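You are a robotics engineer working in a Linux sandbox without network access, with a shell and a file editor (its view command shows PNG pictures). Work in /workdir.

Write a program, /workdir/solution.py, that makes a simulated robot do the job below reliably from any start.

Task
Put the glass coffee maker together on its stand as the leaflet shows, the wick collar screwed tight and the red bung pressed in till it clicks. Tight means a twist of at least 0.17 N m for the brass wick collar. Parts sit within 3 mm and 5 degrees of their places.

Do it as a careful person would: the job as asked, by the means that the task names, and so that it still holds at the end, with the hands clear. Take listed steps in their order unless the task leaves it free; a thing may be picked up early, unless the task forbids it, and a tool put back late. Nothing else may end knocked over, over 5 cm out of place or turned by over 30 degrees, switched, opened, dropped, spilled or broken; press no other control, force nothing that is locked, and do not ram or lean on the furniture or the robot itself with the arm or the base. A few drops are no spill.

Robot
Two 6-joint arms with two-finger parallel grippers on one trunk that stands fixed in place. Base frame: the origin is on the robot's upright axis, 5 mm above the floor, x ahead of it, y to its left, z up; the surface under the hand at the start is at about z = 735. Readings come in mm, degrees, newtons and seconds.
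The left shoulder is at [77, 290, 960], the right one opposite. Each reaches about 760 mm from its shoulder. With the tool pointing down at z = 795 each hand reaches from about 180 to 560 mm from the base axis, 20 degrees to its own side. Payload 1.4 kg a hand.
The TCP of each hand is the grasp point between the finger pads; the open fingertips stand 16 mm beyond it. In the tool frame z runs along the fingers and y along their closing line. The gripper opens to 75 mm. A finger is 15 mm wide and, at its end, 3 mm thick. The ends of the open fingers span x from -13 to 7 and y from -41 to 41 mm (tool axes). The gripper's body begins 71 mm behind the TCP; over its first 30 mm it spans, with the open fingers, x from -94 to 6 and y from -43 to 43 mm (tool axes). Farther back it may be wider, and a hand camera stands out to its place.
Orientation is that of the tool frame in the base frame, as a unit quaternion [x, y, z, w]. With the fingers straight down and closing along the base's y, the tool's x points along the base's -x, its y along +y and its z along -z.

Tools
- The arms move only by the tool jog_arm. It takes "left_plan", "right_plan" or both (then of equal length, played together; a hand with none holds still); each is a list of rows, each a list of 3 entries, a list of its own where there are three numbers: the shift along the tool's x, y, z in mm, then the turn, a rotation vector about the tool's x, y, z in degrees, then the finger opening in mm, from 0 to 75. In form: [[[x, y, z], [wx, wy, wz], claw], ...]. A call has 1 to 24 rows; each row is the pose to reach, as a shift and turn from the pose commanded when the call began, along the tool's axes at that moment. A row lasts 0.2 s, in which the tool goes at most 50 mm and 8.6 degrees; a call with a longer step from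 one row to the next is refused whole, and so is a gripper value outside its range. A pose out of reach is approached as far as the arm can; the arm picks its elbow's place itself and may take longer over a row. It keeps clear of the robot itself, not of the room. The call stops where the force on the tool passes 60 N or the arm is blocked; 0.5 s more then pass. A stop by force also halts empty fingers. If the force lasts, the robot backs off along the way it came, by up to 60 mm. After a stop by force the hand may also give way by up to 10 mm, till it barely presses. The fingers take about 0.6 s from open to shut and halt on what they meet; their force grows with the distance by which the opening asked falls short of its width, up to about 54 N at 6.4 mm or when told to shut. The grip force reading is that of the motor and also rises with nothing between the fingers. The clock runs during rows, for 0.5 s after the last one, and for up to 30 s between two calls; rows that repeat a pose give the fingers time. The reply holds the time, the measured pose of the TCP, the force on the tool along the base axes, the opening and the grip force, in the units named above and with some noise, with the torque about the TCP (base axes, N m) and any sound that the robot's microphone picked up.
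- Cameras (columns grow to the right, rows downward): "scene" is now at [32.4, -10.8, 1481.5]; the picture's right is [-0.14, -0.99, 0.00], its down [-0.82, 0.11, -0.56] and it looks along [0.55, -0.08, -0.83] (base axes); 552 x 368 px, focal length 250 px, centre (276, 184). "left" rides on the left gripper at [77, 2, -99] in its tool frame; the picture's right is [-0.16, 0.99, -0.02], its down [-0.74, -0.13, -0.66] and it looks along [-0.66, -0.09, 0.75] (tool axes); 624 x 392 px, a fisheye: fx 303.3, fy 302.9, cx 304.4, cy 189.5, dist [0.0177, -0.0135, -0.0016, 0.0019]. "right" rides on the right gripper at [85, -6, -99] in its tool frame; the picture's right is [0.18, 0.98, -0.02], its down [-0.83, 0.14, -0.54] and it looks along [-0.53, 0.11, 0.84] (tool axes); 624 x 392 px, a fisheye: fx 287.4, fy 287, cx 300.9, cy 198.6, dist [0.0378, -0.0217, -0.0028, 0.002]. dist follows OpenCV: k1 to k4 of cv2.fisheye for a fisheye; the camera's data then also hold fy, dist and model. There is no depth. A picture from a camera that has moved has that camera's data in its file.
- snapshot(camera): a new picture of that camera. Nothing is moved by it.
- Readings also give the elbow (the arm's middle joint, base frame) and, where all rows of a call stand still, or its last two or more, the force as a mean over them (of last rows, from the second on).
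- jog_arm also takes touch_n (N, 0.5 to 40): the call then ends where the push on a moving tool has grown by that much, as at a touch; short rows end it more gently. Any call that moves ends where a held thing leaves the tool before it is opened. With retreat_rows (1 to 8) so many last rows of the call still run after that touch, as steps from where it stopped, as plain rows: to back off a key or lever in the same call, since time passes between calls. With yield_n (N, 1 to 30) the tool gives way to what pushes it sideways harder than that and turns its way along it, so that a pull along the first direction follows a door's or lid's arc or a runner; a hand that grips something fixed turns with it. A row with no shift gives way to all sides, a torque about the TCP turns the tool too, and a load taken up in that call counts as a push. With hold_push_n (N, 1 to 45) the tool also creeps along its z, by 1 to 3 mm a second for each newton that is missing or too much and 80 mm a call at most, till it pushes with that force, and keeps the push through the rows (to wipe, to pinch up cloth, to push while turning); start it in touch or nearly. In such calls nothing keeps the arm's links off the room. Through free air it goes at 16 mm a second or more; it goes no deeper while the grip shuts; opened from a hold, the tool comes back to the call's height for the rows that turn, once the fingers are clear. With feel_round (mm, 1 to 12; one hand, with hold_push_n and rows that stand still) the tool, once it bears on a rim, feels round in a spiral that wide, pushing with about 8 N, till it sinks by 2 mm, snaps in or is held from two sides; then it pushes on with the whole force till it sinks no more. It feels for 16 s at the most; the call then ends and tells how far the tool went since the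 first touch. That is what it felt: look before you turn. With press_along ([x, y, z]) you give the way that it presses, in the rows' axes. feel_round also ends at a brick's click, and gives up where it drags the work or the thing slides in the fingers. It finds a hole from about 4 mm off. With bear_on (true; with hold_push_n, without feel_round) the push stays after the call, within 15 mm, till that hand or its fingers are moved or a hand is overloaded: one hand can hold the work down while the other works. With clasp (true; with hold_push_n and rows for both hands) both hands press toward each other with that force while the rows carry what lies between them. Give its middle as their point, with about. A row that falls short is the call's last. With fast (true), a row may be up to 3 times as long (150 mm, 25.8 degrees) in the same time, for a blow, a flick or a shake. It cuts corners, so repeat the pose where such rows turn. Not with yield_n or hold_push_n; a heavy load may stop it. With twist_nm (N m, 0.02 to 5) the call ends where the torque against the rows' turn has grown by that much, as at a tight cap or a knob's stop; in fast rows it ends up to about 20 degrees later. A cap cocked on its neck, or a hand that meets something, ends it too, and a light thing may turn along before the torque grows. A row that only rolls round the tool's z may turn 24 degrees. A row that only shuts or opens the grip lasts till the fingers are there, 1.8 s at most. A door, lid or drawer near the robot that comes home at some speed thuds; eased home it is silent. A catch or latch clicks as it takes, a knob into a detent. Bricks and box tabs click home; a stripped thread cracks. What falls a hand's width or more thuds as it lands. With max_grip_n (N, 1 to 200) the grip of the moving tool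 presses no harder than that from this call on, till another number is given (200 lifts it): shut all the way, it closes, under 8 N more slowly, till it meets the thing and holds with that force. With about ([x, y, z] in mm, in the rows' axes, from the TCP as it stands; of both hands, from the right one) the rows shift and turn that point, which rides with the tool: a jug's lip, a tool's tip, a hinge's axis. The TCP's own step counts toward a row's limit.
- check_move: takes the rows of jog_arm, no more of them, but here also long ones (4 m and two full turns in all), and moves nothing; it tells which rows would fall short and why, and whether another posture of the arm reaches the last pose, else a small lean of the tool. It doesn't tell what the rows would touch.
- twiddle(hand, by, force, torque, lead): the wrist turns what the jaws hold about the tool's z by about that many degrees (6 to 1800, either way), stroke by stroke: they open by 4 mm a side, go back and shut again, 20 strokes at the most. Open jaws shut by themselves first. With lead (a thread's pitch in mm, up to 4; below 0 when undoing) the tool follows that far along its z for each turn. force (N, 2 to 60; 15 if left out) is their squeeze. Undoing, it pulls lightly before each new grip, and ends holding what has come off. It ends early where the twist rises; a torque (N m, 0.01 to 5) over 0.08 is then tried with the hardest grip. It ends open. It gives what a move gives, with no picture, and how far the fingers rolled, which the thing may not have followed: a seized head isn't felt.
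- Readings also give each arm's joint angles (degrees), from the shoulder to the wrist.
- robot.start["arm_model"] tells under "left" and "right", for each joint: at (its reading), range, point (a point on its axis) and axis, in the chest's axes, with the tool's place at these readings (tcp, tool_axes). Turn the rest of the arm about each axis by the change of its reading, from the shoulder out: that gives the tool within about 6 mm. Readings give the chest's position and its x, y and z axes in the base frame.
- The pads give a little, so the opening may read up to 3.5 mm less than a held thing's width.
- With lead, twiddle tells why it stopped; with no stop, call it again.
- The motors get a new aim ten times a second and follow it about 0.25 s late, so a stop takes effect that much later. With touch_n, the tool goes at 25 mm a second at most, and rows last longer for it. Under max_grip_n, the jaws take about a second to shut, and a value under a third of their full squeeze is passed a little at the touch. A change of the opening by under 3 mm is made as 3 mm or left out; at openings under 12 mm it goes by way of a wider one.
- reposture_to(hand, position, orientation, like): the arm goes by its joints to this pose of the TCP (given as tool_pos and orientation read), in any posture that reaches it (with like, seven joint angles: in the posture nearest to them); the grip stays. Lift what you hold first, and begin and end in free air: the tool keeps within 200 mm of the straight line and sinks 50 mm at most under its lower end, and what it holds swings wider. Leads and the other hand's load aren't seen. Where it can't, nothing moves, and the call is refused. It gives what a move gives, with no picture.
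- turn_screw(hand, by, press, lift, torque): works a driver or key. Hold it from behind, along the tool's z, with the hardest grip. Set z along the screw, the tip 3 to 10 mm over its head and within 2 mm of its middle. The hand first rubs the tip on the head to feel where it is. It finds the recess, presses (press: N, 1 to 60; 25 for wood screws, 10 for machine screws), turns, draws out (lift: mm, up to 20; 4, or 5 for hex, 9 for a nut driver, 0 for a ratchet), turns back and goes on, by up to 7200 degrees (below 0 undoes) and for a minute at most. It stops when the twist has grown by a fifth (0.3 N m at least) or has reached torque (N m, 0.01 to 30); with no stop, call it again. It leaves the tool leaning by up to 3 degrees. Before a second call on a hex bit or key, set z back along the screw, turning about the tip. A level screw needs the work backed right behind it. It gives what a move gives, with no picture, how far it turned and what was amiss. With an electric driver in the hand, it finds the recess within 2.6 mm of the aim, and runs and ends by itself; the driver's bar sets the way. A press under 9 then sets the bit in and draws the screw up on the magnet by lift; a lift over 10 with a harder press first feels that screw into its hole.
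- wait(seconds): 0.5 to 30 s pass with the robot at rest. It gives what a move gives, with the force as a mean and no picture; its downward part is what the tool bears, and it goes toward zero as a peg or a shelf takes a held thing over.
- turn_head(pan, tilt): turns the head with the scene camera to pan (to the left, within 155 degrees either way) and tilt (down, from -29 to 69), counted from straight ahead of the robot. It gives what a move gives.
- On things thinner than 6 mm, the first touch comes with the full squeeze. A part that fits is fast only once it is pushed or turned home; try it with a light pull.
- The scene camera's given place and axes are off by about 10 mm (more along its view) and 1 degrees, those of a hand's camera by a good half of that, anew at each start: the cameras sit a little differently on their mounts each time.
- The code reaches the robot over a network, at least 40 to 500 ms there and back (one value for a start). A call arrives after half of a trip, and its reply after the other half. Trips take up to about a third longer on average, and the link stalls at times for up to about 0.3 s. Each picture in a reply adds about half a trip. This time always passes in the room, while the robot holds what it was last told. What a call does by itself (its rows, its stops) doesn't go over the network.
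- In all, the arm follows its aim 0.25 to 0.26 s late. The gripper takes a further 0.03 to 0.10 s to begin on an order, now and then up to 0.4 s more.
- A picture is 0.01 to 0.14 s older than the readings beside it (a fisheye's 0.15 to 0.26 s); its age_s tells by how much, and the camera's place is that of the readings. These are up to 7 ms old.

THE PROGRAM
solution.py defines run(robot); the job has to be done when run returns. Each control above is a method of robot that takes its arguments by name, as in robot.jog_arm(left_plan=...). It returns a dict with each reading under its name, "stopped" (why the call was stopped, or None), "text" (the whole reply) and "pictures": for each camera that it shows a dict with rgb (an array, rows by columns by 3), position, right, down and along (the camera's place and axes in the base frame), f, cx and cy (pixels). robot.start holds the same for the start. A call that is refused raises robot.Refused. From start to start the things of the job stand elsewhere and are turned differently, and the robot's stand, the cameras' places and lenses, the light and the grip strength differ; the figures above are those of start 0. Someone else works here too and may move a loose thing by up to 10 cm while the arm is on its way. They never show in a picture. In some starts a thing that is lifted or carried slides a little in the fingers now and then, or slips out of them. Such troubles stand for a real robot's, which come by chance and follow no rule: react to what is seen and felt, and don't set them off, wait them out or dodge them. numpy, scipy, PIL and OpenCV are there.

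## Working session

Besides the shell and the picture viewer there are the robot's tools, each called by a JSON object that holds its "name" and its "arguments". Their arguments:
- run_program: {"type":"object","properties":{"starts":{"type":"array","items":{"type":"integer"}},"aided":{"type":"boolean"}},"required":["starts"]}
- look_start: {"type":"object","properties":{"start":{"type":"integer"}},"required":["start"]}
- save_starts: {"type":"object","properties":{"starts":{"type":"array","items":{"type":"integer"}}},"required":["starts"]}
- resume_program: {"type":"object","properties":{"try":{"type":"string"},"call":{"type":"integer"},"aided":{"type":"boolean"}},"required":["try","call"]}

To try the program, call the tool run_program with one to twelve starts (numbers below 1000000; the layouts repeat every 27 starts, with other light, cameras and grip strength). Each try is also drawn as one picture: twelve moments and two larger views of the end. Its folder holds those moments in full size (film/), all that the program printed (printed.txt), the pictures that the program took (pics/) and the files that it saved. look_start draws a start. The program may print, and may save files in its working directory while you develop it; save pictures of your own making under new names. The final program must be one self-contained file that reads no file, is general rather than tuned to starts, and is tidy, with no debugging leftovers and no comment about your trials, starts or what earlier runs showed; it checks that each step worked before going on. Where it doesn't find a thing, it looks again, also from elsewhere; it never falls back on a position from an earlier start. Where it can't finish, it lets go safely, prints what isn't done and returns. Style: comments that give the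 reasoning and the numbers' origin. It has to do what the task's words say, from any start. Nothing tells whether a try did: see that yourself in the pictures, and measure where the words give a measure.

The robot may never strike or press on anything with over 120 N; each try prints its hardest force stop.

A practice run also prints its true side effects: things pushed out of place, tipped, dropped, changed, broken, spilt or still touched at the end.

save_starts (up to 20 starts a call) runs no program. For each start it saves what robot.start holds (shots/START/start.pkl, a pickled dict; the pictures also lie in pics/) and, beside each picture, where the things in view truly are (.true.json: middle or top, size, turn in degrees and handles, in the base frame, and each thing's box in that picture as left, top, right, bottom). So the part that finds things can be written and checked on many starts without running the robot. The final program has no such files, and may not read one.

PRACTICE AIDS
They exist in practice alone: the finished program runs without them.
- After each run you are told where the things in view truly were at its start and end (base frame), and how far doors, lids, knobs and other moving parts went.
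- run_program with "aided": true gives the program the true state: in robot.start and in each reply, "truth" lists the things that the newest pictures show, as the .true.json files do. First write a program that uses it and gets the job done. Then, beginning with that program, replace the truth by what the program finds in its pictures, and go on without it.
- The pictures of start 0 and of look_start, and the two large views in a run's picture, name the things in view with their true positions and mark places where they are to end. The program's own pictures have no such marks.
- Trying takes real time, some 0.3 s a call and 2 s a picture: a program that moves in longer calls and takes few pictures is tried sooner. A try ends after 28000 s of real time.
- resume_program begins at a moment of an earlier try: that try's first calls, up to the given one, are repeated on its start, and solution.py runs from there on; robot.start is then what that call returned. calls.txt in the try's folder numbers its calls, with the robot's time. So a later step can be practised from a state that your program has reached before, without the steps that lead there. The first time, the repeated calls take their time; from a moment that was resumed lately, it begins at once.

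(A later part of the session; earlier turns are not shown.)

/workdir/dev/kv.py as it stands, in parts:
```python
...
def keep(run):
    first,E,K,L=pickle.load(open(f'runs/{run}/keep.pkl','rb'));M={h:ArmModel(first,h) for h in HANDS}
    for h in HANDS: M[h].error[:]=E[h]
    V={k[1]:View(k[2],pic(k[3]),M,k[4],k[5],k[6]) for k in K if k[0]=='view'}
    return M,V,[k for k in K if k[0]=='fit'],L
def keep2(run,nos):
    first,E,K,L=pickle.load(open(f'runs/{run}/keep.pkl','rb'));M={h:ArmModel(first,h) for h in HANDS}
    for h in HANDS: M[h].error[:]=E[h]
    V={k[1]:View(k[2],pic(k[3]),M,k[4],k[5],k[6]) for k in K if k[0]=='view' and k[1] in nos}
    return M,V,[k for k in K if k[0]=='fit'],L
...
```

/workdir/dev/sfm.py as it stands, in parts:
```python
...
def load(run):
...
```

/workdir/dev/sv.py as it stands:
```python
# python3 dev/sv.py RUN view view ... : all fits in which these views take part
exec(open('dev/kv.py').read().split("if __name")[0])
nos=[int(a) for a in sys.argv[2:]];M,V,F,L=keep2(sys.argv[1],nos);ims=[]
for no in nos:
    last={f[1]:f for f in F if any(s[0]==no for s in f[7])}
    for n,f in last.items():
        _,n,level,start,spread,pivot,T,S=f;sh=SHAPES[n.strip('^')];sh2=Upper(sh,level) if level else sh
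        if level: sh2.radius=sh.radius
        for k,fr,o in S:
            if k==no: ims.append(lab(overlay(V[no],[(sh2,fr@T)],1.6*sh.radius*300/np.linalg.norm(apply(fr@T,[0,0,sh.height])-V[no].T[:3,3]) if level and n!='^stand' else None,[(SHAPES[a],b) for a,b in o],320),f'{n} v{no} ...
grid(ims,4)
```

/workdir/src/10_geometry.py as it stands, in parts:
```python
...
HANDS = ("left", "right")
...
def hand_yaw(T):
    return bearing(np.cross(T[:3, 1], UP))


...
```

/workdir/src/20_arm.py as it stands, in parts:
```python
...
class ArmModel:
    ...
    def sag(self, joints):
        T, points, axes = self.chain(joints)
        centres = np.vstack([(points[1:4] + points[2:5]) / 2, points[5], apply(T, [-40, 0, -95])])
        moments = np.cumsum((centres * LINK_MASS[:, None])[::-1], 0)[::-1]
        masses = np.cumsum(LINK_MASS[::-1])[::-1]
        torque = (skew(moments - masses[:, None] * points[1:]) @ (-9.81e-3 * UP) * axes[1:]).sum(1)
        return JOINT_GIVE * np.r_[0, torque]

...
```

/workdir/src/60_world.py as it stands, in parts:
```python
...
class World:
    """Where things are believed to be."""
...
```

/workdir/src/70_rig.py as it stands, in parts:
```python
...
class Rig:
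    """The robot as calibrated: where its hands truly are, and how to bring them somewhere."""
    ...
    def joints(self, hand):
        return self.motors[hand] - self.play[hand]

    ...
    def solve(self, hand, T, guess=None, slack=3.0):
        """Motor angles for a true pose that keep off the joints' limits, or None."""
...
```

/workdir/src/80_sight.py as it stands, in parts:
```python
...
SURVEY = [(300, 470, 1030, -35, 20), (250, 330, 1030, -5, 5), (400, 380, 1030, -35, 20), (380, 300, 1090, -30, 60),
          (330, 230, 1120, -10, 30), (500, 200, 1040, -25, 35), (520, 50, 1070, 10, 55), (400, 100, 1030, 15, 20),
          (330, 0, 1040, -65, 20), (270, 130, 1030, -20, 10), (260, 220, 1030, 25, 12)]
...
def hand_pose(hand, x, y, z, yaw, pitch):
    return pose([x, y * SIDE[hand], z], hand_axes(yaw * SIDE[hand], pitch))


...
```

View /workdir/v/a.png

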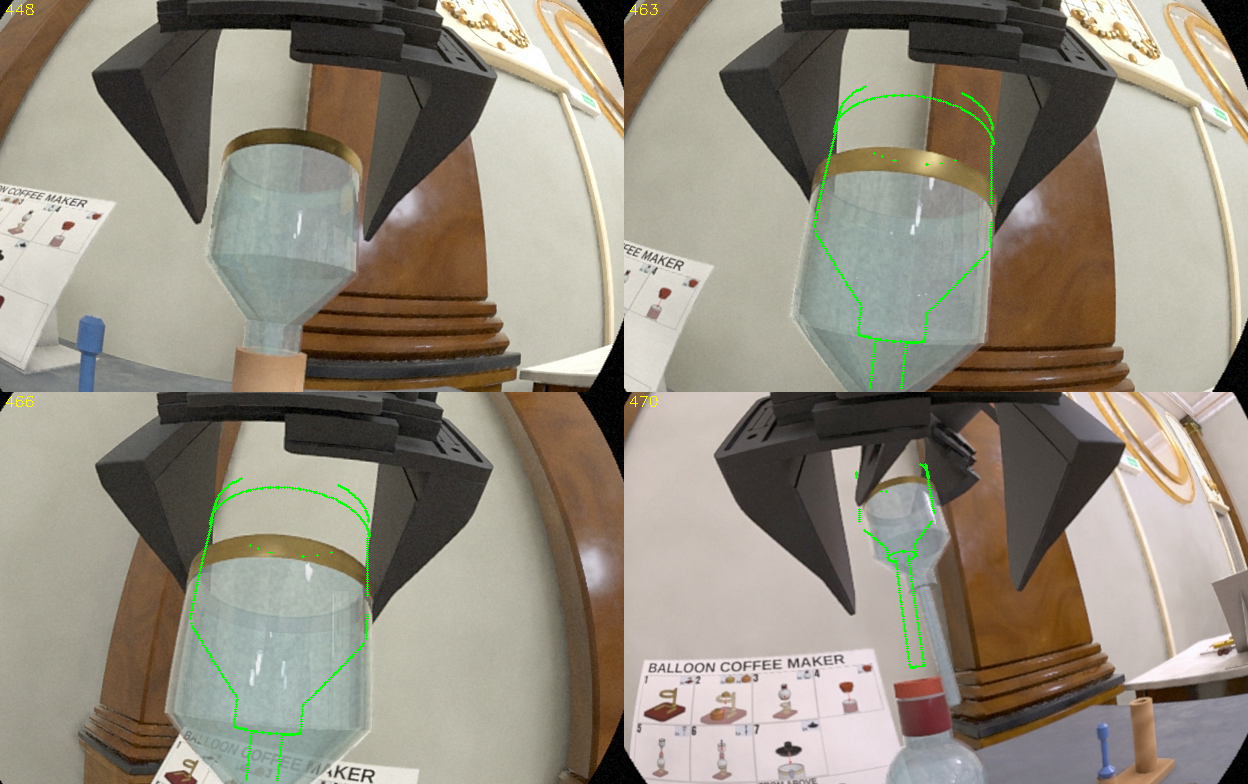

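```bash
cd /workdir && grep -n "grip False" runs/03[3-7]*/dbg.txt | cut -c1-150; echo; awk '/assemble globe/{f=1} f' runs/037_start32/dbg.txt | grep -v "truth\|LAG" | head -52 | cut -c1-150
```

```text
runs/033_start31/dbg.txt:297:   grip False [ 532.7 -296.3  786.5] lean 9.6 | true [560.0, -293.0] foot 764.0 tilt 3
runs/037_start29/dbg.txt:301:   grip False [ 498.  -390.1  863.8] lean 0.9 | true [494.0, -386.0] foot 832.0 tilt 1
runs/037_start29/dbg.txt:307:   grip False [530.  -94.5 961.2] lean 0.6 | true [521.0, -101.0] foot 926.0 tilt 5
runs/037_start29/dbg.txt:339:   grip False [529.6 -96.5 961.3] lean 0.5 | true [522.0, -99.0] foot 925.0 tilt 2
runs/037_start29/dbg.txt:371:   grip False [531.4 -96.  958.2] lean 0.7 | true [525.0, -98.0] foot 920.0 tilt 1
runs/037_start29/dbg.txt:403:   grip False [530.6 -97.1 961.2] lean 0.8 | true [522.0, -100.0] foot 923.0 tilt 3
runs/037_start29/dbg.txt:435:   grip False [532.9 -95.8 958.8] lean 0.4 | true [520.0, -100.0] foot 919.0 tilt 5
runs/037_start29/dbg.txt:463:   grip False [358.9 -88.9 788.3] lean 75.7 | true [395.0, -127.0] foot 761.0 tilt 80

356 680s >assemble globe
356 680s >fetch globe [496.6 -97.4 801.2]
356 680s >pick globe Plan(score=34.0, hand='left', pitch=50)
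358 687s >review left [569.6 192.1 831.9]
358 687s >close_on left globe -11.96589395744626
     fit globe    [360] d [-1.6  1.3  0.7] rot [-0.  0.  0.] share 0.56 n 421
     fit globe    [363] d [-0.1 -0.7 -0.3] rot [-0.  0.  0.] share 0.53 n 499
   closed True 41.6 | true [563.0, 192.0] foot 732.0 tilt 0
     lift F 0.0 [-0.1  0.1 -3.3] z 833 ang 0.2
     lift F 0.7 [-1.  -0.  -4.1] z 833 ang 0.4
     lift F 1.5 [-1.1  0.3 -3.2] z 834 ang 0.6
     lift F 2.1 [-1.4 -0.5 -3.9] z 834 ang 0.6
     lift F 2.9 [-1.  -0.9 -3.4] z 834 ang 0.5
     lift F 3.6 [1.8 0.1 0.7] z 839 ang 0.6
     lift F 3.5 [ 1.5 -0.2 -0. ] z 859 ang 0.6
     lift F 3.5 [ 2.1 -0.5  0.2] z 868 ang 0.6
374 710s >measure_grip left
     fit globe    [376] d [ 0.2  0.1 -0.6] rot [ 0.  -0.4 -0. ] share 0.56 n 395
     fit globe    [376] d [ 0.3  0.1 -0.7] rot [ 0.  -0.5 -0. ] share 0.58 n 395
   grip True [573.  192.3 759.4] lean 1.0 | true [565.0, 192.0] foot 766.0 tilt 0
376 711s >insert left
376 711s >bring left [496.6 -97.4 801.2]
377 718s >measure_grip left
     fit globe    [379] d [ 0.3  0.  -0.7] rot [ 0.  -0.4 -0.1] share 0.55 n 404
     fit globe    [379] d [ 0.5 -0.  -1.3] rot [ 0.1 -0.9 -0.2] share 0.55 n 403
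   grip True [494.7 -94.8 831. ] lean 0.1 | true [489.0, -95.0] foot 836.0 tilt 1
379 720s >review left [496.6 -97.4 801.2]
     fit lid      [381, 383] d [-0.3 -1.2  1.3] rot [-0.  0. -0.] share 0.74 n 198
383 724s >enter left -42.31502395423098
384 726s >watch right
391 740s >line_up left -42.31502395423098 3.0
     fit ^stand   [388] d [ 2.3 -3.3 -1.5] rot [ 0.  0. -0.] share 0.75 n 450
     fit ^stand   [391] d [ 2.1 -1.5 -1.3] rot [ 0. -0. -0.] share 0.75 n 451
     fit ^stand   [393] d [ 1.3 -2.2  0.2] rot [-0.  0.  0.] share 0.75 n 69
     fit globe    [388, 391, 393] d [-0.7  1.5 -0.6] rot [ 0.9  0.5 -0. ] share 0.52 n 1012
     fit ^stand   [399] d [ 2.3 -1.4 -1.4] rot [ 0.  0. -0.] share 0.73 n 446
     fit ^stand   [401] d [ 1.5 -2.4 -0.4] rot [ 0. -0. -0.] share 0.78 n 54
     fit globe    [399, 401] d [0.5 0.6 0.2] rot [ 0.3  0.1 -0. ] share 0.48 n 683
     fit ^stand   [404] d [ 2.3 -1.4 -1.4] rot [ 0.  0. -0.] share 0.71 n 450
     fit ^stand   [406] d [ 1.6 -2.4 -0.9] rot [ 0.  0. -0.] share 0.77 n 48
     fit globe    [404, 406] d [0.3 0.2 0.1] rot [ 0.4  0.3 -0. ] share 0.33 n 682
TROUBLE 406 Trouble('cannot see the globe over the stand') line_up < enter < insert < assemble < <lambda>
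== mark trouble1 call 406
   time 761.2
406 761s >recover cannot see the globe over the stand
407 764s >refresh
     fit bung     [412, 414] d [-0.   0.4  0.5] rot [-0. -0.  0.] share 0.75 n 120
     fit lid      [412, 414] d [-0.   0.1  0.3] rot [ 0. -0. -0.] share 0.73 n 117
     fit stand    [412, 414] d [ 1.1 -1.9 -1.4] rot [ 0.   0.  -0.2] share 0.71 n 472
414 778s >assemble globe
414 778s >fetch globe [496.6 -97.4 801.2]
414 778s >insert left
```

```bash
cd /workdir && awk '/assemble funnel/{f=1} f' runs/037_start32/dbg.txt | grep -v "truth\|LAG\|lift F\|>\|share 0.00\|fit lid\|fit stand\|mark\|time" | head -64 | cut -c1-150
```

```text
     fit funnel   [522] d [ 2.2 -0.5  0.8] rot [-0.1 -0.1  0. ] share 0.60 n 324
     fit funnel   [525] d [ 1.1 -0.4  1. ] rot [-0.8  0.2 -0. ] share 0.68 n 378
   closed True 72.8 | true [538.0, -348.0] foot 747.0 tilt 0
     fit funnel   [538] d [ 0.5  0.4 -1.4] rot [-0.3 -1.   0.9] share 0.55 n 435
     fit funnel   [538] d [ 3.4  0.1 -2.9] rot [-0.3  0.4  0.8] share 0.59 n 440
   grip True [ 550.6 -351.3  861.5] lean 1.5 | true [540.0, -350.0] foot 866.0 tilt 1
     fit funnel   [541] d [ 0.5  0.1 -0.3] rot [-0.1  0.2  0.2] share 0.54 n 439
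     fit funnel   [541] d [ 2.5 -0.2 -1.3] rot [-0.   1.3  0. ] share 0.61 n 434
   grip True [490.2 -98.4 957.8] lean 1.4 | true [486.0, -97.0] foot 965.0 tilt 1
     fit ^bung    [545] d [ 1.7 -0.1  0.3] rot [ 0.  0. -0.] share 0.68 n 159
     fit ^bung    [548] d [ 1.7 -1.5  3.1] rot [ 0. -0.  0.] share 0.40 n 189
     fit funnel   [545, 548] d [-1.2  1.8 -0.2] rot [-0.6 -1.1  0. ] share 0.45 n 452
     fit ^bung    [553] d [ 0.7 -1.3  3.2] rot [ 0. -0. -0.] share 0.41 n 187
     fit funnel   [553] d [ 0.4 -0.1  0. ] rot [-0.1  0.  -0. ] share 0.33 n 230
     fit funnel   [565] d [ 0. -0. -0.] rot [ 0. -0. -0.] share 0.62 n 437
     fit funnel   [565] d [-0. -0.  0.] rot [ 0.  0. -0.] share 0.61 n 434
   grip True [496.  -97.2 956.8] lean 0.4 | true [490.0, -96.0] foot 964.0 tilt 0
     fit ^bung    [569] d [ 1.7 -0.1 -0.2] rot [0. 0. 0.] share 0.63 n 139
     fit ^bung    [572] d [ 0.6 -1.   2.7] rot [ 0. -0. -0.] share 0.32 n 187
     fit funnel   [569] d [-2.1  3.6 -0. ] rot [-0.1 -0.4  0. ] share 0.68 n 219
     fit ^bung    [577] d [ 0.1 -0.8  2.7] rot [ 0. -0. -0.] share 0.33 n 187
     fit funnel   [577] d [ 3.3 -0.4  0.2] rot [-0.3 -0.9 -0. ] share 0.34 n 236
     fit ^bung    [583] d [ 0.6 -0.8  2.7] rot [ 0. -0.  0.] share 0.33 n 187
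     fit funnel   [595] d [0. 0. 0.] rot [ 0.   0.1 -0. ] share 0.63 n 435
     fit funnel   [595] d [ 0.1 -0.  -0.1] rot [ 0.   0.1 -0. ] share 0.63 n 429
   grip True [495.7 -97.8 955.9] lean 0.7 | true [490.0, -96.0] foot 963.0 tilt 0
     fit ^bung    [599] d [1.  0.  0.4] rot [-0.  0. -0.] share 0.65 n 161
     fit ^bung    [602] d [-0.2 -0.9  2.5] rot [ 0. -0. -0.] share 0.59 n 187
     fit funnel   [599, 602] d [-8.7  6.5 -0.7] rot [ 0.1 -0.2 -0. ] share 0.52 n 461
     fit ^bung    [609] d [-0.  -1.   2.5] rot [ 0. -0. -0.] share 0.59 n 187
     fit funnel   [609] d [-0.8 -0.6 -0.3] rot [ 0.3 -0.6  0. ] share 0.48 n 233
   ease in funnel [2.9 1.4 6.1] | true [502.0, -102.0] foot 945.0 tilt 0
     fit ^bung    [615] d [ 1.1 -1.   2.5] rot [ 0. -0. -0.] share 0.58 n 189
     fit funnel   [615] d [-2.1 -4.2  1.1] rot [-0.2 -0.2 -0. ] share 0.66 n 231
     fit ^bung    [621] d [-0.6 -1.   2.5] rot [ 0. -0. -0.] share 0.59 n 187
     fit funnel   [621] d [ 1.8 -0.7 -0. ] rot [-0.2 -0.1 -0. ] share 0.65 n 233
     fit ^bung    [627] d [-0.4 -1.   2.5] rot [ 0. -0. -0.] share 0.59 n 187
     fit funnel   [627] d [-0.  -0.6 -0.1] rot [-0.   0.2 -0. ] share 0.71 n 235
   ease in funnel [3.4 2.7 7.2] | true [503.0, -97.0] foot 945.0 tilt 1
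     fit ^bung    [633] d [ 0.2 -1.   2.5] rot [ 0. -0. -0.] share 0.59 n 187
     fit funnel   [633] d [-0.4 -3.2  1.4] rot [-0.1  0.2  0. ] share 0.74 n 231
     fit ^bung    [639] d [-0.5 -1.   2.5] rot [ 0. -0. -0.] share 0.58 n 187
     fit funnel   [639] d [ 0.4 -0.4 -0.1] rot [-0.2  0.  -0. ] share 0.70 n 233
   ease in funnel [5.3 3.6 8.5] | true [504.0, -93.0] foot 945.0 tilt 1
     fit ^bung    [645] d [-0.  -1.   2.5] rot [ 0. -0. -0.] share 0.59 n 187
     fit funnel   [645] d [-0.4 -1.8  1. ] rot [-0.3  0.1 -0. ] share 0.75 n 233
     fit ^bung    [651] d [-0.9 -1.   2.5] rot [ 0. -0. -0.] share 0.59 n 187
     fit funnel   [651] d [ 1.  -0.8 -0.2] rot [ 0. -0.  0.] share 0.68 n 233
     fit ^bung    [656] d [-0.5 -1.   2.5] rot [ 0. -0. -0.] share 0.59 n 187
     fit funnel   [656] d [-0.2 -0.5 -0.2] rot [-0.1  0.1 -0. ] share 0.70 n 233
   ease in funnel [6.8 2.8 9.1] | true [506.0, -92.0] foot 945.0 tilt 1
     fit funnel   [672] d [ 0.1 -0.  -0. ] rot [ 0.   0.5 -0. ] share 0.62 n 431
     fit funnel   [672] d [ 0.2 -0.  -0.1] rot [ 0.   0.6 -0.1] share 0.61 n 432
   grip True [494.3 -98.7 956.5] lean 0.9 | true [489.0, -97.0] foot 964.0 tilt 0
     fit ^bung    [676] d [ 0.7  0.  -0.6] rot [0. 0. 0.] share 0.55 n 107
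     fit ^bung    [680] d [-1.1 -0.7  2.7] rot [ 0. -0. -0.] share 0.55 n 184
     fit funnel   [676, 680] d [2.8 2.9 1.2] rot [-0.1 -1.1 -0. ] share 0.54 n 450
     fit ^bung    [685] d [-1.3 -0.6  2.7] rot [ 0. -0. -0.] share 0.54 n 184
     fit funnel   [685] d [ 0.5 -0.2 -0. ] rot [ 0.1 -0.1 -0. ] share 0.34 n 233
   ease in funnel [3.9 1.3 2.9] | true [491.0, -99.0] foot 940.0 tilt 0
     fit ^bung    [699] d [ 3.6 -1.7 -1.4] rot [-0.  0. -0.] share 0.72 n 110
     fit funnel   [699] d [0.4 0.2 1.5] rot [-0.7  0.2 -0. ] share 0.77 n 294
   home True | true [492.0, -99.0] foot 845.0 tilt 0
     fit rod      [704] d [-0.5 -0.8  0.9] rot [-0.   0.3  0. ] share 0.93 n 98
```

```bash
cd /workdir && python3 dev/sv.py 037_start32 399 404 577 599 602 609
```

```text
(no output)
```

View /workdir/v/a.png

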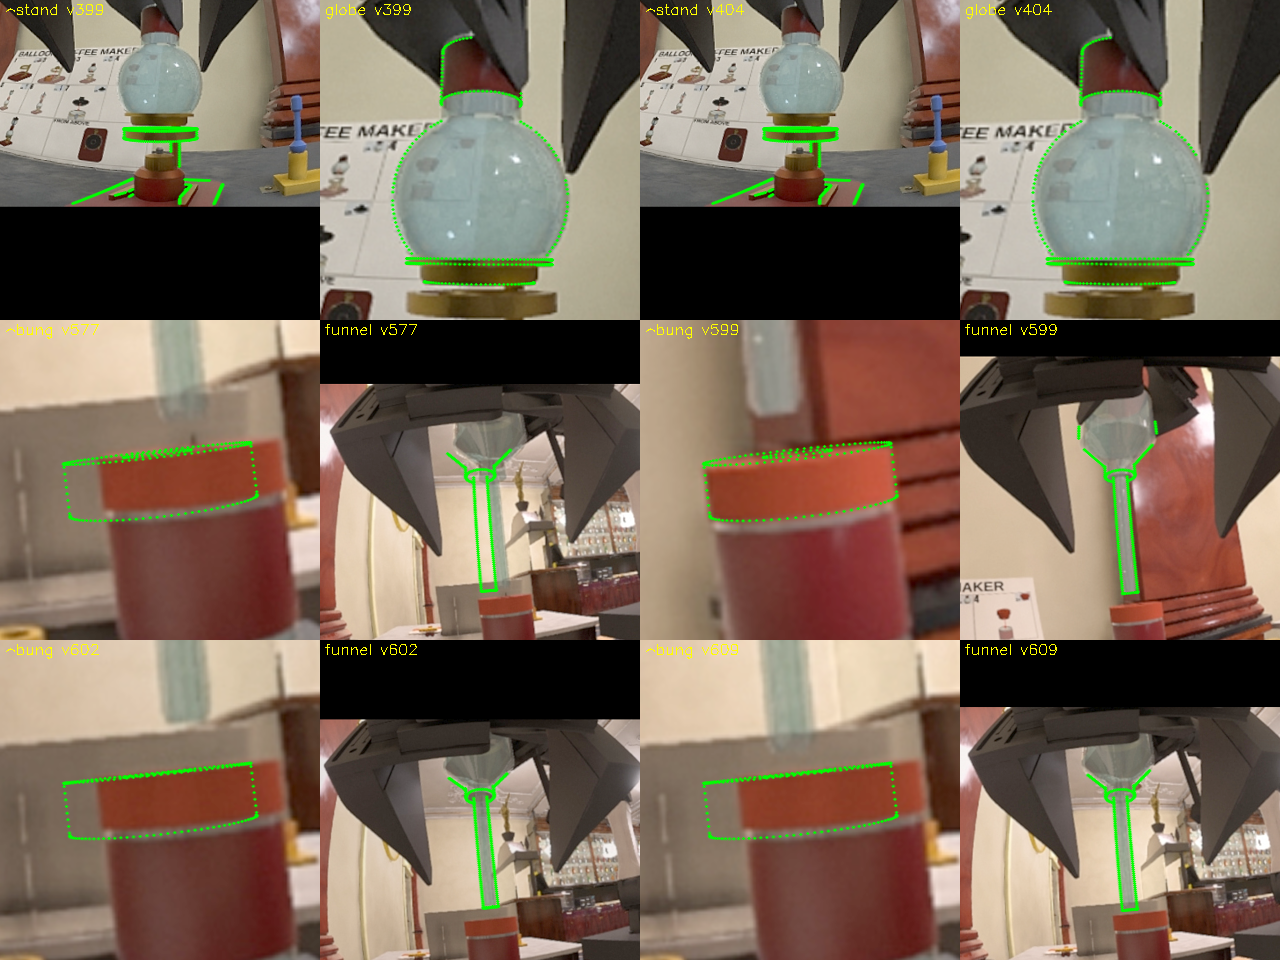

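```bash
cd /workdir && awk '/>press_bung/{f=1} f' runs/037_start38/dbg.txt | grep -v "truth\|LAG\|lift F\|share 0.00\|fit lid\|mark\|time" | head -24 | cut -c1-150; awk '/assemble rod/{f=1} f' runs/037_start37/dbg.txt | grep -v "truth [^r]\|lift F\|share 0.00\|fit lid\|fit stand\|mark\|time\|>[fibrwm]" | head -70 | cut -c1-150
```

```text
463 785s >press_bung
     fit bung     [468] d [-1.3 -7.9  0.3] rot [ 0.5 -0.1  0. ] share 0.15 n 202
TROUBLE 468 Trouble("cannot see the bung in the globe's neck") press_bung
468 798s >recover cannot see the bung in the globe's neck
468 798s >refresh
     fit stand    [471, 473] d [ 1.3 -2.5 -0.3] rot [-0.   0.  -0.1] share 0.78 n 396
473 804s >press_bung
     fit bung     [477] d [-1.1 -7.8  1. ] rot [ 0.6 -0.2  0. ] share 0.20 n 219
TROUBLE 477 Trouble("cannot see the bung in the globe's neck") press_bung
477 811s >recover cannot see the bung in the globe's neck
477 811s >refresh
     fit stand    [480, 482] d [ 1.2 -2.9 -0.2] rot [-0.   0.  -0.1] share 0.80 n 396
482 818s >press_bung
TROUBLE 485 Trouble('the left arm did not get through') travel < press_bung
485 824s >recover the left arm did not get through
485 824s >refresh
     fit stand    [488, 490] d [ 1.3 -3.  -0.2] rot [-0.   0.  -0.2] share 0.80 n 393
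490 830s >press_bung
     fit bung     [496] d [-1.5 -7.3 -0.1] rot [ 0.5 -0.2  0. ] share 0.19 n 201
TROUBLE 496 Trouble("cannot see the bung in the globe's neck") press_bung
496 857s >recover cannot see the bung in the globe's neck
496 857s >refresh
     fit stand    [499, 501] d [ 1.1 -2.9 -0.3] rot [-0.  0.  0.] share 0.77 n 393
501 865s >press_bung
525 976s >assemble rod
527 986s >pick rod Plan(score=34.0, hand='right', pitch=44)
529 994s >close_on right rod 12.273058791677649
     fit rod      [531] d [-0.7  0.3  0.2] rot [-0.2  0.2  0. ] share 0.96 n 96
     fit rod      [534] d [-0.2 -0.8 -0.2] rot [ 0.2  0.  -0. ] share 0.88 n 112
   closed True 12.9 | true [570.0, -189.0] foot 747.0 tilt 1
     fit rod      [542] d [ 0.2 -0.1  0.3] rot [-0.1  0.1  0.1] share 0.80 n 143
     fit rod      [542] d [-0.4 -0.   1.3] rot [-0.1  0.9  0.1] share 0.83 n 144
   grip True [ 556.8 -189.5  788.9] lean 0.4 | true [570.0, -188.0] foot 793.0 tilt 1
     fit rod      [546] d [ 0.2 -0.1 -0. ] rot [ 0.1  0.1 -0.1] share 0.82 n 143
     fit rod      [546] d [ 0.1 -0.   0.1] rot [ 0.1  0.3 -0.1] share 0.82 n 143
   grip True [ 483.   -18.9 1048.3] lean 21.6 | true [479.0, -24.0] foot 1049.0 tilt 22
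546 1025s >enter right 33.788822462985515
553 1042s >line_up right 33.788822462985515 3.0
     fit ^funnel  [550] d [ 0.5  0.7 -0.8] rot [-0.  0.  0.] share 0.78 n 312
     fit ^funnel  [553] d [9.  2.2 1.1] rot [-0.  0.  0.] share 0.55 n 442
     fit ^funnel  [555] d [ 3.7 -1.5 -1.9] rot [0. 0. 0.] share 0.49 n 173
     fit rod      [550, 553, 555] d [ 2.5 -2.2  2.1] rot [0.7 0.  0.2] share 0.38 n 338
     fit ^funnel  [558] d [9.1 2.8 1.2] rot [-0.  0.  0.] share 0.59 n 442
     fit ^funnel  [560] d [ 2.9 -0.6 -2. ] rot [ 0.  0. -0.] share 0.46 n 208
     fit rod      [558, 560] d [ 0.8 -1.   0.1] rot [ 0.5 -0.3  0.1] share 0.50 n 259
     fit ^funnel  [563] d [8.7 1.2 1.1] rot [-0.  0.  0.] share 0.53 n 436
     fit ^funnel  [565] d [ 1.7 -1.  -1.8] rot [ 0.  0. -0.] share 0.47 n 210
     fit rod      [563, 565] d [ 0.6 -0.   0.1] rot [ 0.1 -0.1  0. ] share 0.49 n 253
   ease in rod [-0.4 -1.7 -1.3] | true [479.0, -20.0] foot 1023.0 tilt 16
567 1063s >lower right 33.788822462985515
TROUBLE 576 Trouble('the rod sticks in the funnel') lower < insert < assemble < <lambda>
      truth rod  [478.0, -20.0, 1101.0] yaw -66.0 tilt 21 [1050.0, 1151.0]
582 1090s >assemble rod
     fit rod      [586] d [-0. -0. -0.] rot [ 0.1 -0.1 -0.1] share 0.81 n 142
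     fit rod      [586] d [0.1 0.  0.6] rot [ 0.  -0.2 -0. ] share 0.80 n 143
   grip True [ 483.5  -15.8 1049.7] lean 21.8 | true [480.0, -22.0] foot 1050.0 tilt 22
586 1098s >enter right 33.788822462985515
593 1115s >line_up right 33.788822462985515 3.0
     fit ^funnel  [590] d [ 0.2  1.3 -0.5] rot [-0.  0.  0.] share 0.74 n 312
     fit ^funnel  [593] d [7.6 2.7 1.2] rot [-0. -0. -0.] share 0.51 n 442
     fit ^funnel  [595] d [ 3.5 -1.4 -1.9] rot [0. 0. 0.] share 0.51 n 160
     fit rod      [590, 593, 595] d [ 2.8 -2.2  1.8] rot [0.6 0.1 0.2] share 0.39 n 342
     fit ^funnel  [599] d [4.7 1.2 1.1] rot [-0.  0. -0.] share 0.43 n 442
     fit ^funnel  [601] d [ 1.4 -1.3 -1.6] rot [ 0.  0. -0.] share 0.47 n 221
     fit rod      [599, 601] d [3.1 0.6 0.8] rot [ 0.7 -0.3  0.2] share 0.51 n 256
     fit ^funnel  [604] d [5.  0.8 1.1] rot [-0.  0. -0.] share 0.41 n 439
     fit ^funnel  [606] d [ 3.  -0.4 -2. ] rot [ 0.  0. -0.] share 0.44 n 243
     fit rod      [604, 606] d [-0.   0.3 -0.2] rot [ 0.3 -0.1  0.1] share 0.50 n 256
   ease in rod [-0.2 -0.5 -0.1] | true [477.0, -20.0] foot 1024.0 tilt 16
608 1138s >lower right 33.788822462985515
TROUBLE 617 Trouble('the rod sticks in the funnel') lower < insert < assemble < <lambda>
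      truth rod  [476.0, -22.0, 1100.0] yaw -67.0 tilt 21 [1050.0, 1150.0]
623 1164s >assemble rod
     fit rod      [627] d [ 0.1  0.  -0. ] rot [ 0.   0.1 -0. ] share 0.78 n 144
     fit rod      [627] d [-0.   0.   0.2] rot [ 0.   0.3 -0. ] share 0.80 n 142
   grip True [ 483.   -16.7 1051.2] lean 21.5 | true [480.0, -23.0] foot 1052.0 tilt 21
627 1172s >enter right 33.788822462985515
634 1188s >line_up right 33.788822462985515 3.0
     fit ^funnel  [631] d [-0.2  1.1 -1. ] rot [-0.  0.  0.] share 0.76 n 314
     fit ^funnel  [634] d [9.4 0.1 0.6] rot [-0.  0.  0.] share 0.63 n 436
     fit ^funnel  [636] d [ 3.3 -0.9 -2. ] rot [0. 0. 0.] share 0.48 n 176
     fit rod      [631, 634, 636] d [0.5 4.1 2.3] rot [-0.2 -0.  -0.1] share 0.55 n 331
     fit ^funnel  [640] d [9.6 0.1 0.6] rot [-0.  0. -0.] share 0.60 n 435
     fit ^funnel  [642] d [ 1.9 -0.6 -1.7] rot [ 0.  0. -0.] share 0.39 n 224
     fit rod      [640, 642] d [ 0.9 -0.4  0.2] rot [ 0.1 -0.   0. ] share 0.76 n 255
     fit ^funnel  [646] d [6.2 1.  0.6] rot [-0. -0.  0.] share 0.49 n 437
     fit ^funnel  [648] d [ 2.5 -1.2 -1.5] rot [ 0.  0. -0.] share 0.48 n 250
     fit rod      [646, 648] d [3.3 3.4 1.3] rot [ 0.2 -0.1  0. ] share 0.66 n 250
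     fit ^funnel  [651] d [5.8 2.1 0.7] rot [-0.  0.  0.] share 0.47 n 440
     fit ^funnel  [653] d [ 2.  -0.8 -1.7] rot [ 0. -0. -0.] share 0.43 n 273
     fit rod      [651, 653] d [ 0.9  0.1 -0.1] rot [-0.1  0.1 -0. ] share 0.70 n 249
   ease in rod [-0.5 -0.2  1.8] | true [477.0, -29.0] foot 1025.0 tilt 17
659 1225s >lower right 33.788822462985515
TROUBLE 668 Trouble('the rod sticks in the funnel') lower < insert < assemble < <lambda>
```

```bash
cd /workdir && python3 dev/sv.py 037_start38 468 477 496; cp v/a.png v/b.png; python3 dev/sv.py 037_start37 550 553 555 604; python3 -c "
import cv2,numpy as np
a,b=cv2.imread('v/b.png'),cv2.imread('v/a.png');cv2.imwrite('v/a.png',np.vstack([a,b]))"; for r in runs/033_* runs/035_start3[146] runs/037_*; do python3 - $r <<'EOF'
import sys,re,numpy as np
d=[[float(x) for x in m.split()] for m in re.findall(r'fit \^\w+ +\[\d+\] d \[([^\]]*)\] .* share 0\.[3-9]',open(sys.argv[1]+'/dbg.txt').read())]
n=np.linalg.norm(d,axis=1) if d else np.zeros(1);print(sys.argv[1][5:],len(n),'med %.1f p90 %.1f max %.1f'%(np.median(n),np.percentile(n,90),n.max()),end=' | ')
EOF
done
```

```text
033_start0 41 med 2.6 p90 4.4 max 4.9 | 033_start10 45 med 3.2 p90 5.1 max 10.5 | 033_start11 5 med 1.7 p90 2.2 max 2.2 | 033_start12 39 med 2.4 p90 4.8 max 7.0 | 033_start13 41 med 2.4 p90 5.1 max 6.1 | 033_start2 35 med 2.6 p90 4.5 max 5.3 | 033_start28 13 med 4.0 p90 5.0 max 5.5 | 033_start3 36 med 4.0 p90 6.0 max 7.5 | 033_start31 20 med 3.0 p90 4.0 max 6.5 | 033_start5 38 med 2.4 p90 7.6 max 7.8 | 033_start8 41 med 2.4 p90 3.2 max 6.4 | 033_start9 63 med 3.1 p90 4.9 max 9.7 | 035_start31 38 med 3.4 p90 6.4 max 6.8 | 035_start34 37 med 1.7 p90 3.6 max 5.8 | 035_start36 36 med 2.1 p90 3.8 max 6.4 | 037_start27 35 med 2.6 p90 5.0 max 5.7 | 037_start28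 38 med 2.5 p90 4.6 max 4.8 | 037_start29 27 med 1.9 p90 3.5 max 5.9 | 037_start30 36 med 2.8 p90 4.1 max 5.4 | 037_start32 58 med 2.8 p90 4.3 max 5.1 | 037_start33 35 med 2.9 p90 4.6 max 6.4 | 037_start35 38 med 2.9 p90 4.9 max 5.5 | 037_start37 60 med 3.1 p90 8.9 max 10.4 | 037_start38 15 med 1.0 p90 2.3 max 7.9 | 
```

View /workdir/v/a.png

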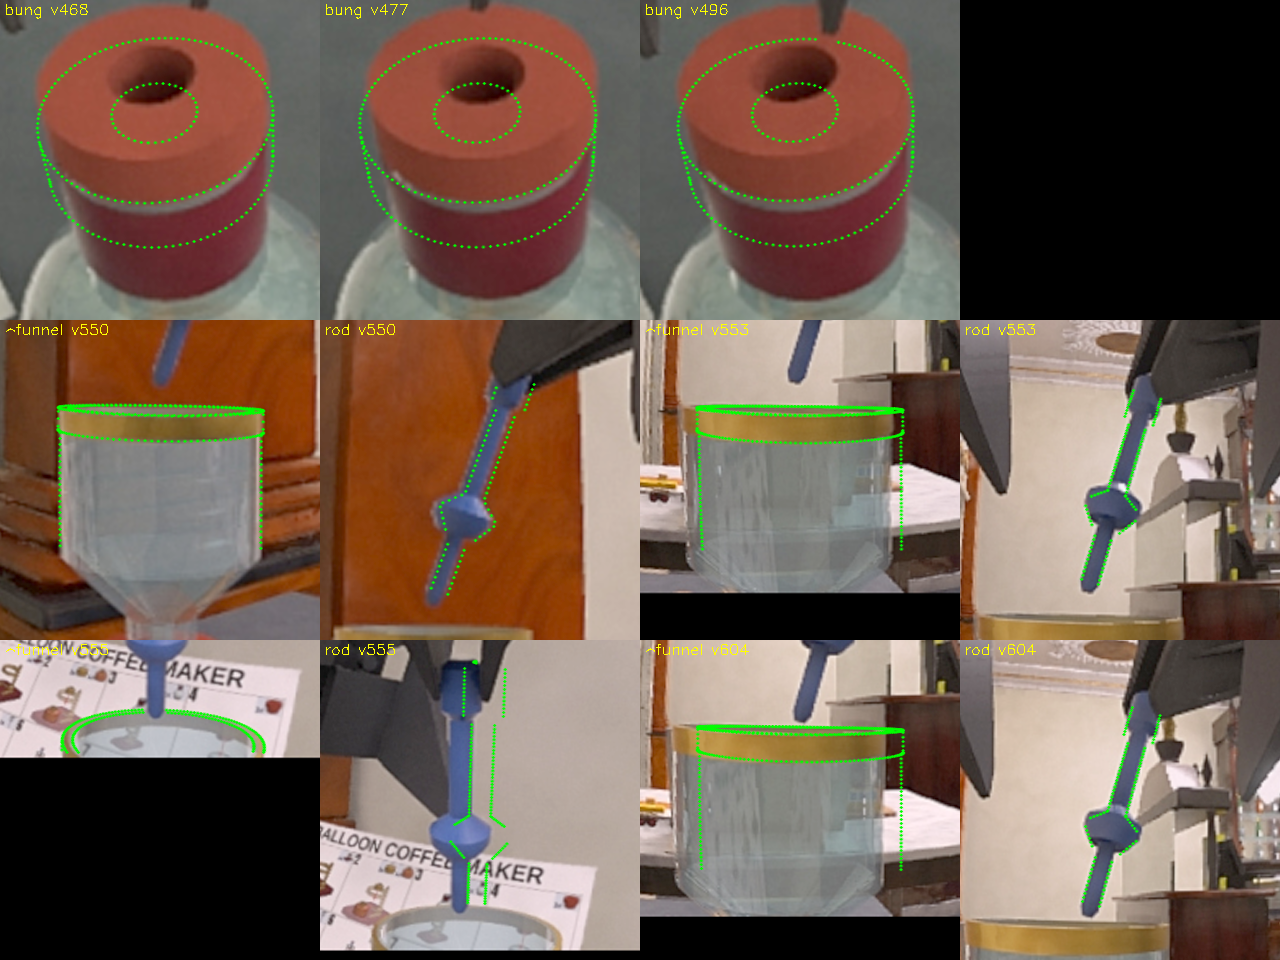

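```bash
cd /workdir && cat src/30_calib.py | sed -n 1,131p; cat > dev/t34.py <<'EOF'
exec(open('dev/kv.py').read().split("if __name")[0])
for run,nos in (('037_start38',[468,477]),('037_start37',[550,553,631,634]),('037_start32',[545,548,599,602,676,680])):
    M,V,F,L=keep2(run,nos)
    for h in HANDS: print(run,h,M[h].error.round(2))
    for no,v in V.items():
        h=v.name;print('  ',no,h,v.joints[h].round(),'sag',M[h].sag(v.joints[h]).round(2),v.T[:3,3].round(),'pitch %.0f yaw %.0f'%(np.degrees(np.arccos(-v.hands[h][2,2])),hand_yaw(v.hands[h])))
m=M['left'];r=Rig(type('R0',(),dict(start=pickle.load(open(f'runs/{run}/keep.pkl','rb'))[0])),World())
print(np.array([r.solve('left',hand_pose('left',*p),slack=0) for p in SURVEY]).round(),m.limits)
EOF
python3 dev/t34.py
```

```text
# -------------------------------------------------------------- calibration

# Spread expected of ArmModel.error: the wrist's offsets make up the 2 to 6 degrees by which the
# hand may be off, the camera's figures are those of the robot's data sheet, and an arm's foot
# stands about a centimetre and a degree off its drawing.
ERROR_SPREAD = np.array([1.0, 0.5, 0.5, 3.0, 3.0, 3.0, 5.0, 5.0, 5.0, 0.6, 0.6, 0.6, 0.25, 9.0, 5.0, 3.0, 0.5, 1.0])
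ERRORS = len(ERROR_SPREAD)


def find_features(view):
    """SIFT points of a view, off the gripper: pixels, sizes and RootSIFT descriptors."""
    grey = (255 * (cv2.cvtColor(view.rgb, cv2.COLOR_RGB2GRAY) / 255.0) ** 0.7).astype(np.uint8)
    sift = cv2.SIFT_create(1200, contrastThreshold=0.015, enable_precise_upscale=True)
    keys, codes = sift.detectAndCompute(grey, cv2.erode(view.open.astype(np.uint8), np.ones((9, 9))))
    if len(keys) < 2:
        return np.zeros((2, 2)), np.ones(2), np.zeros((2, 128), np.float32)
    codes = np.sqrt(codes / codes.sum(1, keepdims=True)).astype(np.float32)
    return np.array([k.pt for k in keys]), np.array([k.size for k in keys]), codes


def match_features(a, b):
    """Index pairs of the features that two views share and that fit one epipolar geometry."""
    none = np.zeros((0, 2), int)
    if a.T[:3, 2] @ b.T[:3, 2] < 0.5:
        return none
    likeness = a.features[2] @ b.features[2].T
    i = np.arange(len(likeness))
    j, back = likeness.argmax(1), likeness.argmax(0)
    best = likeness[i, j]
    likeness[i, j] = 0
    ra, rb = a.lens.rays(a.features[0]), b.lens.rays(b.features[0][j])
    off_plane = np.cross(ra @ a.T[:3, :3].T, rb @ b.T[:3, :3].T) @ unit(b.T[:3, 3] - a.T[:3, 3])
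    keep = ((1 - best < 0.64 * (1 - likeness.max(1))) & (back[j] == i)    # Lowe's ratio, 0.8 squared
            & (np.abs(off_plane) < 0.17) & (ra[:, 2] > 0.25) & (rb[:, 2] > 0.25))
    if keep.sum() < 14:
        return none
    ra, rb = ra[keep], rb[keep]
    _, fits = cv2.findEssentialMat(ra[:, :2] / ra[:, 2:], rb[:, :2] / rb[:, 2:], np.eye(3), cv2.RANSAC, 0.999, 0.004)
    if fits is None or np.count_nonzero(fits) < 14:
        return none
    return np.c_[i[keep], j[keep]][fits.ravel() > 0]


def feature_tracks(views):
    """Features seen in three views or more: for each sighting its view, point, pixel and size."""
    for view in views:
        if view.features is None:
            view.features = find_features(view)
    first = np.cumsum([0] + [len(v.features[0]) for v in views])
    links = np.vstack([match_features(views[a], views[b]) + [first[a], first[b]]
                       for a in range(len(views)) for b in range(a)])
    count, track = connected_components(
        sparse.coo_matrix((np.ones(len(links)), links.T), (first[-1], first[-1])), directed=False)
    owner = np.repeat(np.arange(len(views)), np.diff(first))
    length = np.bincount(track)
    distinct = np.bincount(np.unique(track * len(views) + owner) // len(views), minlength=count)
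    keep = ((length >= 3) & (distinct >= 0.85 * length))[track]
    return (owner[keep], np.unique(track[keep], return_inverse=True)[1],
            np.vstack([v.features[0] for v in views])[keep], np.concatenate([v.features[1] for v in views])[keep])


def sum_by(index, values, count):
    total = np.zeros((count,) + values.shape[1:])
    np.add.at(total, index, values)
    return total


def error_jacobian(view, points):
    """Pixels of scene points, and their change with the points and with the errors of the view's arm."""
    model, (_, pivots, axes) = view.models[view.name], view.arms[view.name]
    q = apply(inverse(view.T), points)
    J = view.lens.jacobian(q)
    by_point = J @ view.T[:3, :3].T
    by_joint = np.radians(by_point @ np.cross(points[:, None] - pivots, axes).transpose(0, 2, 1))
    by_sag = by_joint @ model.sag(view.joints[view.name])[:, None]
    by_tilt = np.radians(by_point @ skew(points - pivots[0]))[..., :2]
    return view.lens.project(q), by_point, np.concatenate([by_joint, -J, np.radians(J @ skew(q)), by_sag, -by_point, by_tilt], -1)


def adjust_bundle(models, views, mounts):
    """Fit both arms' errors to the features that their cameras saw from many postures.

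    mounts gives, per hand, the camera's error as the fingers' outline shows it, with its
    information matrix. Returns the scene points that fit and the sightings that fit per hand.
    """
    owner, point, pixels, size = feature_tracks(views)
    if len(owner) < 100:
        return np.zeros((0, 3)), dict.fromkeys(HANDS, 0)
    count = point.max() + 1
    of_view = [owner == i for i in range(len(views))]
    block = {hand: slice(n * ERRORS, (n + 1) * ERRORS) for n, hand in enumerate(HANDS)}
    rays = np.zeros((len(owner), 3))
    for view, own in zip(views, of_view):
        rays[own] = view.lens.rays(pixels[own]) @ view.T[:3, :3].T
    eyes = np.array([v.T[:3, 3] for v in views])[owner]
    # Nearest point to its rays, drawn weakly to half a metre's distance where they are parallel.
    across = 1.0005 * np.eye(3) - rays[:, :, None] * rays[:, None, :]
    X = np.linalg.solve(sum_by(point, across, count), sum_by(point, across @ (eyes + 500 * rays)[..., None], count))[..., 0]
    # The tolerance (px) shrinks as the fit improves, so that false matches drop out.
    for tolerance in [20] * 4 + [8] * 3 + [3] * 4 + [1.5] * 4 + [0.8] * 8:
        miss, by_point, by_error = -pixels, np.zeros((len(owner), 2, 3)), np.zeros((len(owner), 2, 2 * ERRORS))
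        for view, own in zip(views, of_view):
            view.place()
            seen, by_point[own], by_error[own, :, block[view.name]] = error_jacobian(view, X[point[own]])
            miss[own] += seen
        distance = np.linalg.norm(miss, axis=1)
        weight = (2 / (1 + (distance / tolerance) ** 2) / np.maximum(1, size / 4) ** 2)[:, None, None]
        weighted_point, weighted_error = (weight * by_point).transpose(0, 2, 1), (weight * by_error).transpose(0, 2, 1)
        Hpp = sum_by(point, weighted_point @ by_point, count)
        Hpp = np.linalg.inv(Hpp * (1 + 1e-4 * np.eye(3)) + 1e-6 * np.eye(3))
        Hep, gp = sum_by(point, weighted_error @ by_point, count), sum_by(point, weighted_point @ miss[..., None], count)
        H = (weighted_error @ by_error).sum(0) - (Hep @ Hpp @ Hep.transpose(0, 2, 1)).sum(0)
        g = ((weighted_error @ miss[..., None]).sum(0) - (Hep @ Hpp @ gp).sum(0))[:, 0]
        for hand in HANDS:
            own, error = block[hand], models[hand].error
            H[own, own] += np.diag(ERROR_SPREAD ** -2)
            g[own] += error * ERROR_SPREAD ** -2
            H[own, own][CAMERA, CAMERA] += mounts[hand][1]
            g[own][CAMERA] += mounts[hand][1] @ (error[CAMERA] - mounts[hand][0])
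        step = -np.linalg.solve(H, g)
        move = -(Hpp @ (gp + Hep.transpose(0, 2, 1) @ step[:, None]))[..., 0]
        X += move * np.minimum(1, 300 / np.maximum(np.linalg.norm(move, axis=1), 1e-9))[:, None]
        for hand in HANDS:
            models[hand].error += step[block[hand]]
    for view in views:
        view.place()
    fits = distance < 1.0
    names = np.array([v.name for v in views])[owner]
    return X[np.bincount(point[fits], minlength=count) >= 3], {h: int((fits & (names == h)).sum()) for h in HANDS}
037_start38 left [  0.37  -0.05   0.4    2.65   1.74  -4.46 -10.11   1.15   4.63   0.13   0.15  -0.76  -0.25  -2.36  -2.31  -1.82  -0.28  -0.11]
037_start38 right [ 0.27  0.69  0.09  2.41 -0.05 -3.02 -2.46  0.26 -7.61  0.1   0.39 -0.74 -0.2   0.24  2.86 -2.43  0.02 -0.92]
   468 left [29. 51. 27. 79. 88.  4.] sag [ 0.    0.59  0.21  0.13  0.02 -0.  ] [ 389.  106. 1055.] pitch 19 yaw -29
   477 left [28. 52. 26. 80. 88.  3.] sag [ 0.    0.59  0.21  0.13  0.02 -0.  ] [ 393.  113. 1056.] pitch 19 yaw -29
037_start37 left [-0.7   0.58  0.99  2.62 -2.94  1.49 -7.1   1.83 -6.11 -0.1  -0.43 -0.02 -0.19  5.45  3.01 -5.4   0.05 -1.05]
037_start37 right [  0.33   0.1    0.16  -0.47   0.81   1.81  -1.56   4.79  -3.66   0.03  -0.28  -0.1   -0.11 -10.51  -3.1   -5.63   0.04  -0.67]
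   550 left [ 39. -19. 119.   7.  94.   0.] sag [ 0.    0.19  0.26  0.31 -0.01 -0.  ] [ 269.  141. 1044.] pitch 68 yaw -37
   553 left [ 17.  43.  35.  77.  26. -69.] sag [0.   0.54 0.21 0.12 0.4  0.  ] [ 506.  169. 1041.] pitch 68 yaw -97
   631 left [ 39. -19. 119.   8.  94.  -0.] sag [ 0.    0.19  0.26  0.31 -0.01  0.  ] [ 271.  141. 1044.] pitch 68 yaw -37
   634 left [ 17.  41.  38.  75.  26. -68.] sag [0.   0.54 0.21 0.12 0.4  0.  ] [ 503.  171. 1039.] pitch 68 yaw -97
037_start32 left [-0.12  0.85 -0.52 -3.56 -0.89 -1.06  2.32  2.39  2.92  0.29 -0.18  0.01 -0.28 -9.15  2.07 -6.62  0.13 -0.84]
037_start32 right [-0.65  0.87  0.14 -1.29 -0.75  5.48 -1.84  2.35 -9.98  0.32 -0.11 -0.61 -0.38  2.45 -2.5  -8.05  0.08 -1.15]
   545 left [ 52.  11. 114.  -7. 114.  12.] sag [ 0.    0.39  0.24  0.28 -0.09 -0.  ] [296.   6. 950.] pitch 67 yaw -27
   548 left [ 22.  59.  30.  71.  24. -64.] sag [ 0.    0.63  0.22  0.1   0.42 -0.  ] [539.  87. 947.] pitch 68 yaw -103
   599 left [ 52.  11. 114.  -8. 114.  12.] sag [ 0.    0.39  0.24  0.28 -0.09 -0.  ] [296.   7. 951.] pitch 68 yaw -27
   602 left [ 22.  57.  34.  69.  24. -64.] sag [ 0.    0.63  0.22  0.1   0.42 -0.  ] [537.  86. 943.] pitch 68 yaw -103
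   676 left [ 64.  14. 108.   5. 137.  28.] sag [ 0.    0.4   0.24  0.23 -0.22  0.  ] [237. -41. 952.] pitch 68 yaw -12
   680 left [ 22.  58.  33.  69.  24. -64.] sag [ 0.    0.63  0.22  0.1   0.42 -0.  ] [539.  89. 945.] pitch 68 yaw -102
[[-38.   3.  89.  82.  71. -72.]
 [ -7. -11. 102.  84.  89. -12.]
 [-15.  12.  79.  76.  75. -48.]
 [-16. -23. 113.  38.  51. -27.]
 [ 15.  -9.  81.  77.  93.   5.]
 [ 11.  18.  73.  54.  82. -12.]
 [ 37.  28.  60.  47. 127.  32.]
 [ 32.  23.  64.  78. 105.  45.]
 [ 47.  23.  62.  75.  84. -17.]
 [ 38.   1.  91.  78.  93.  18.]
 [ 20. -12. 103.  81.  99.  45.]] [[-148.  173.]
 [ -88.  118.]
 [   2.  175.]
 [ -88.   88.]
 [   2.  178.]
 [-118.  118.]]
```

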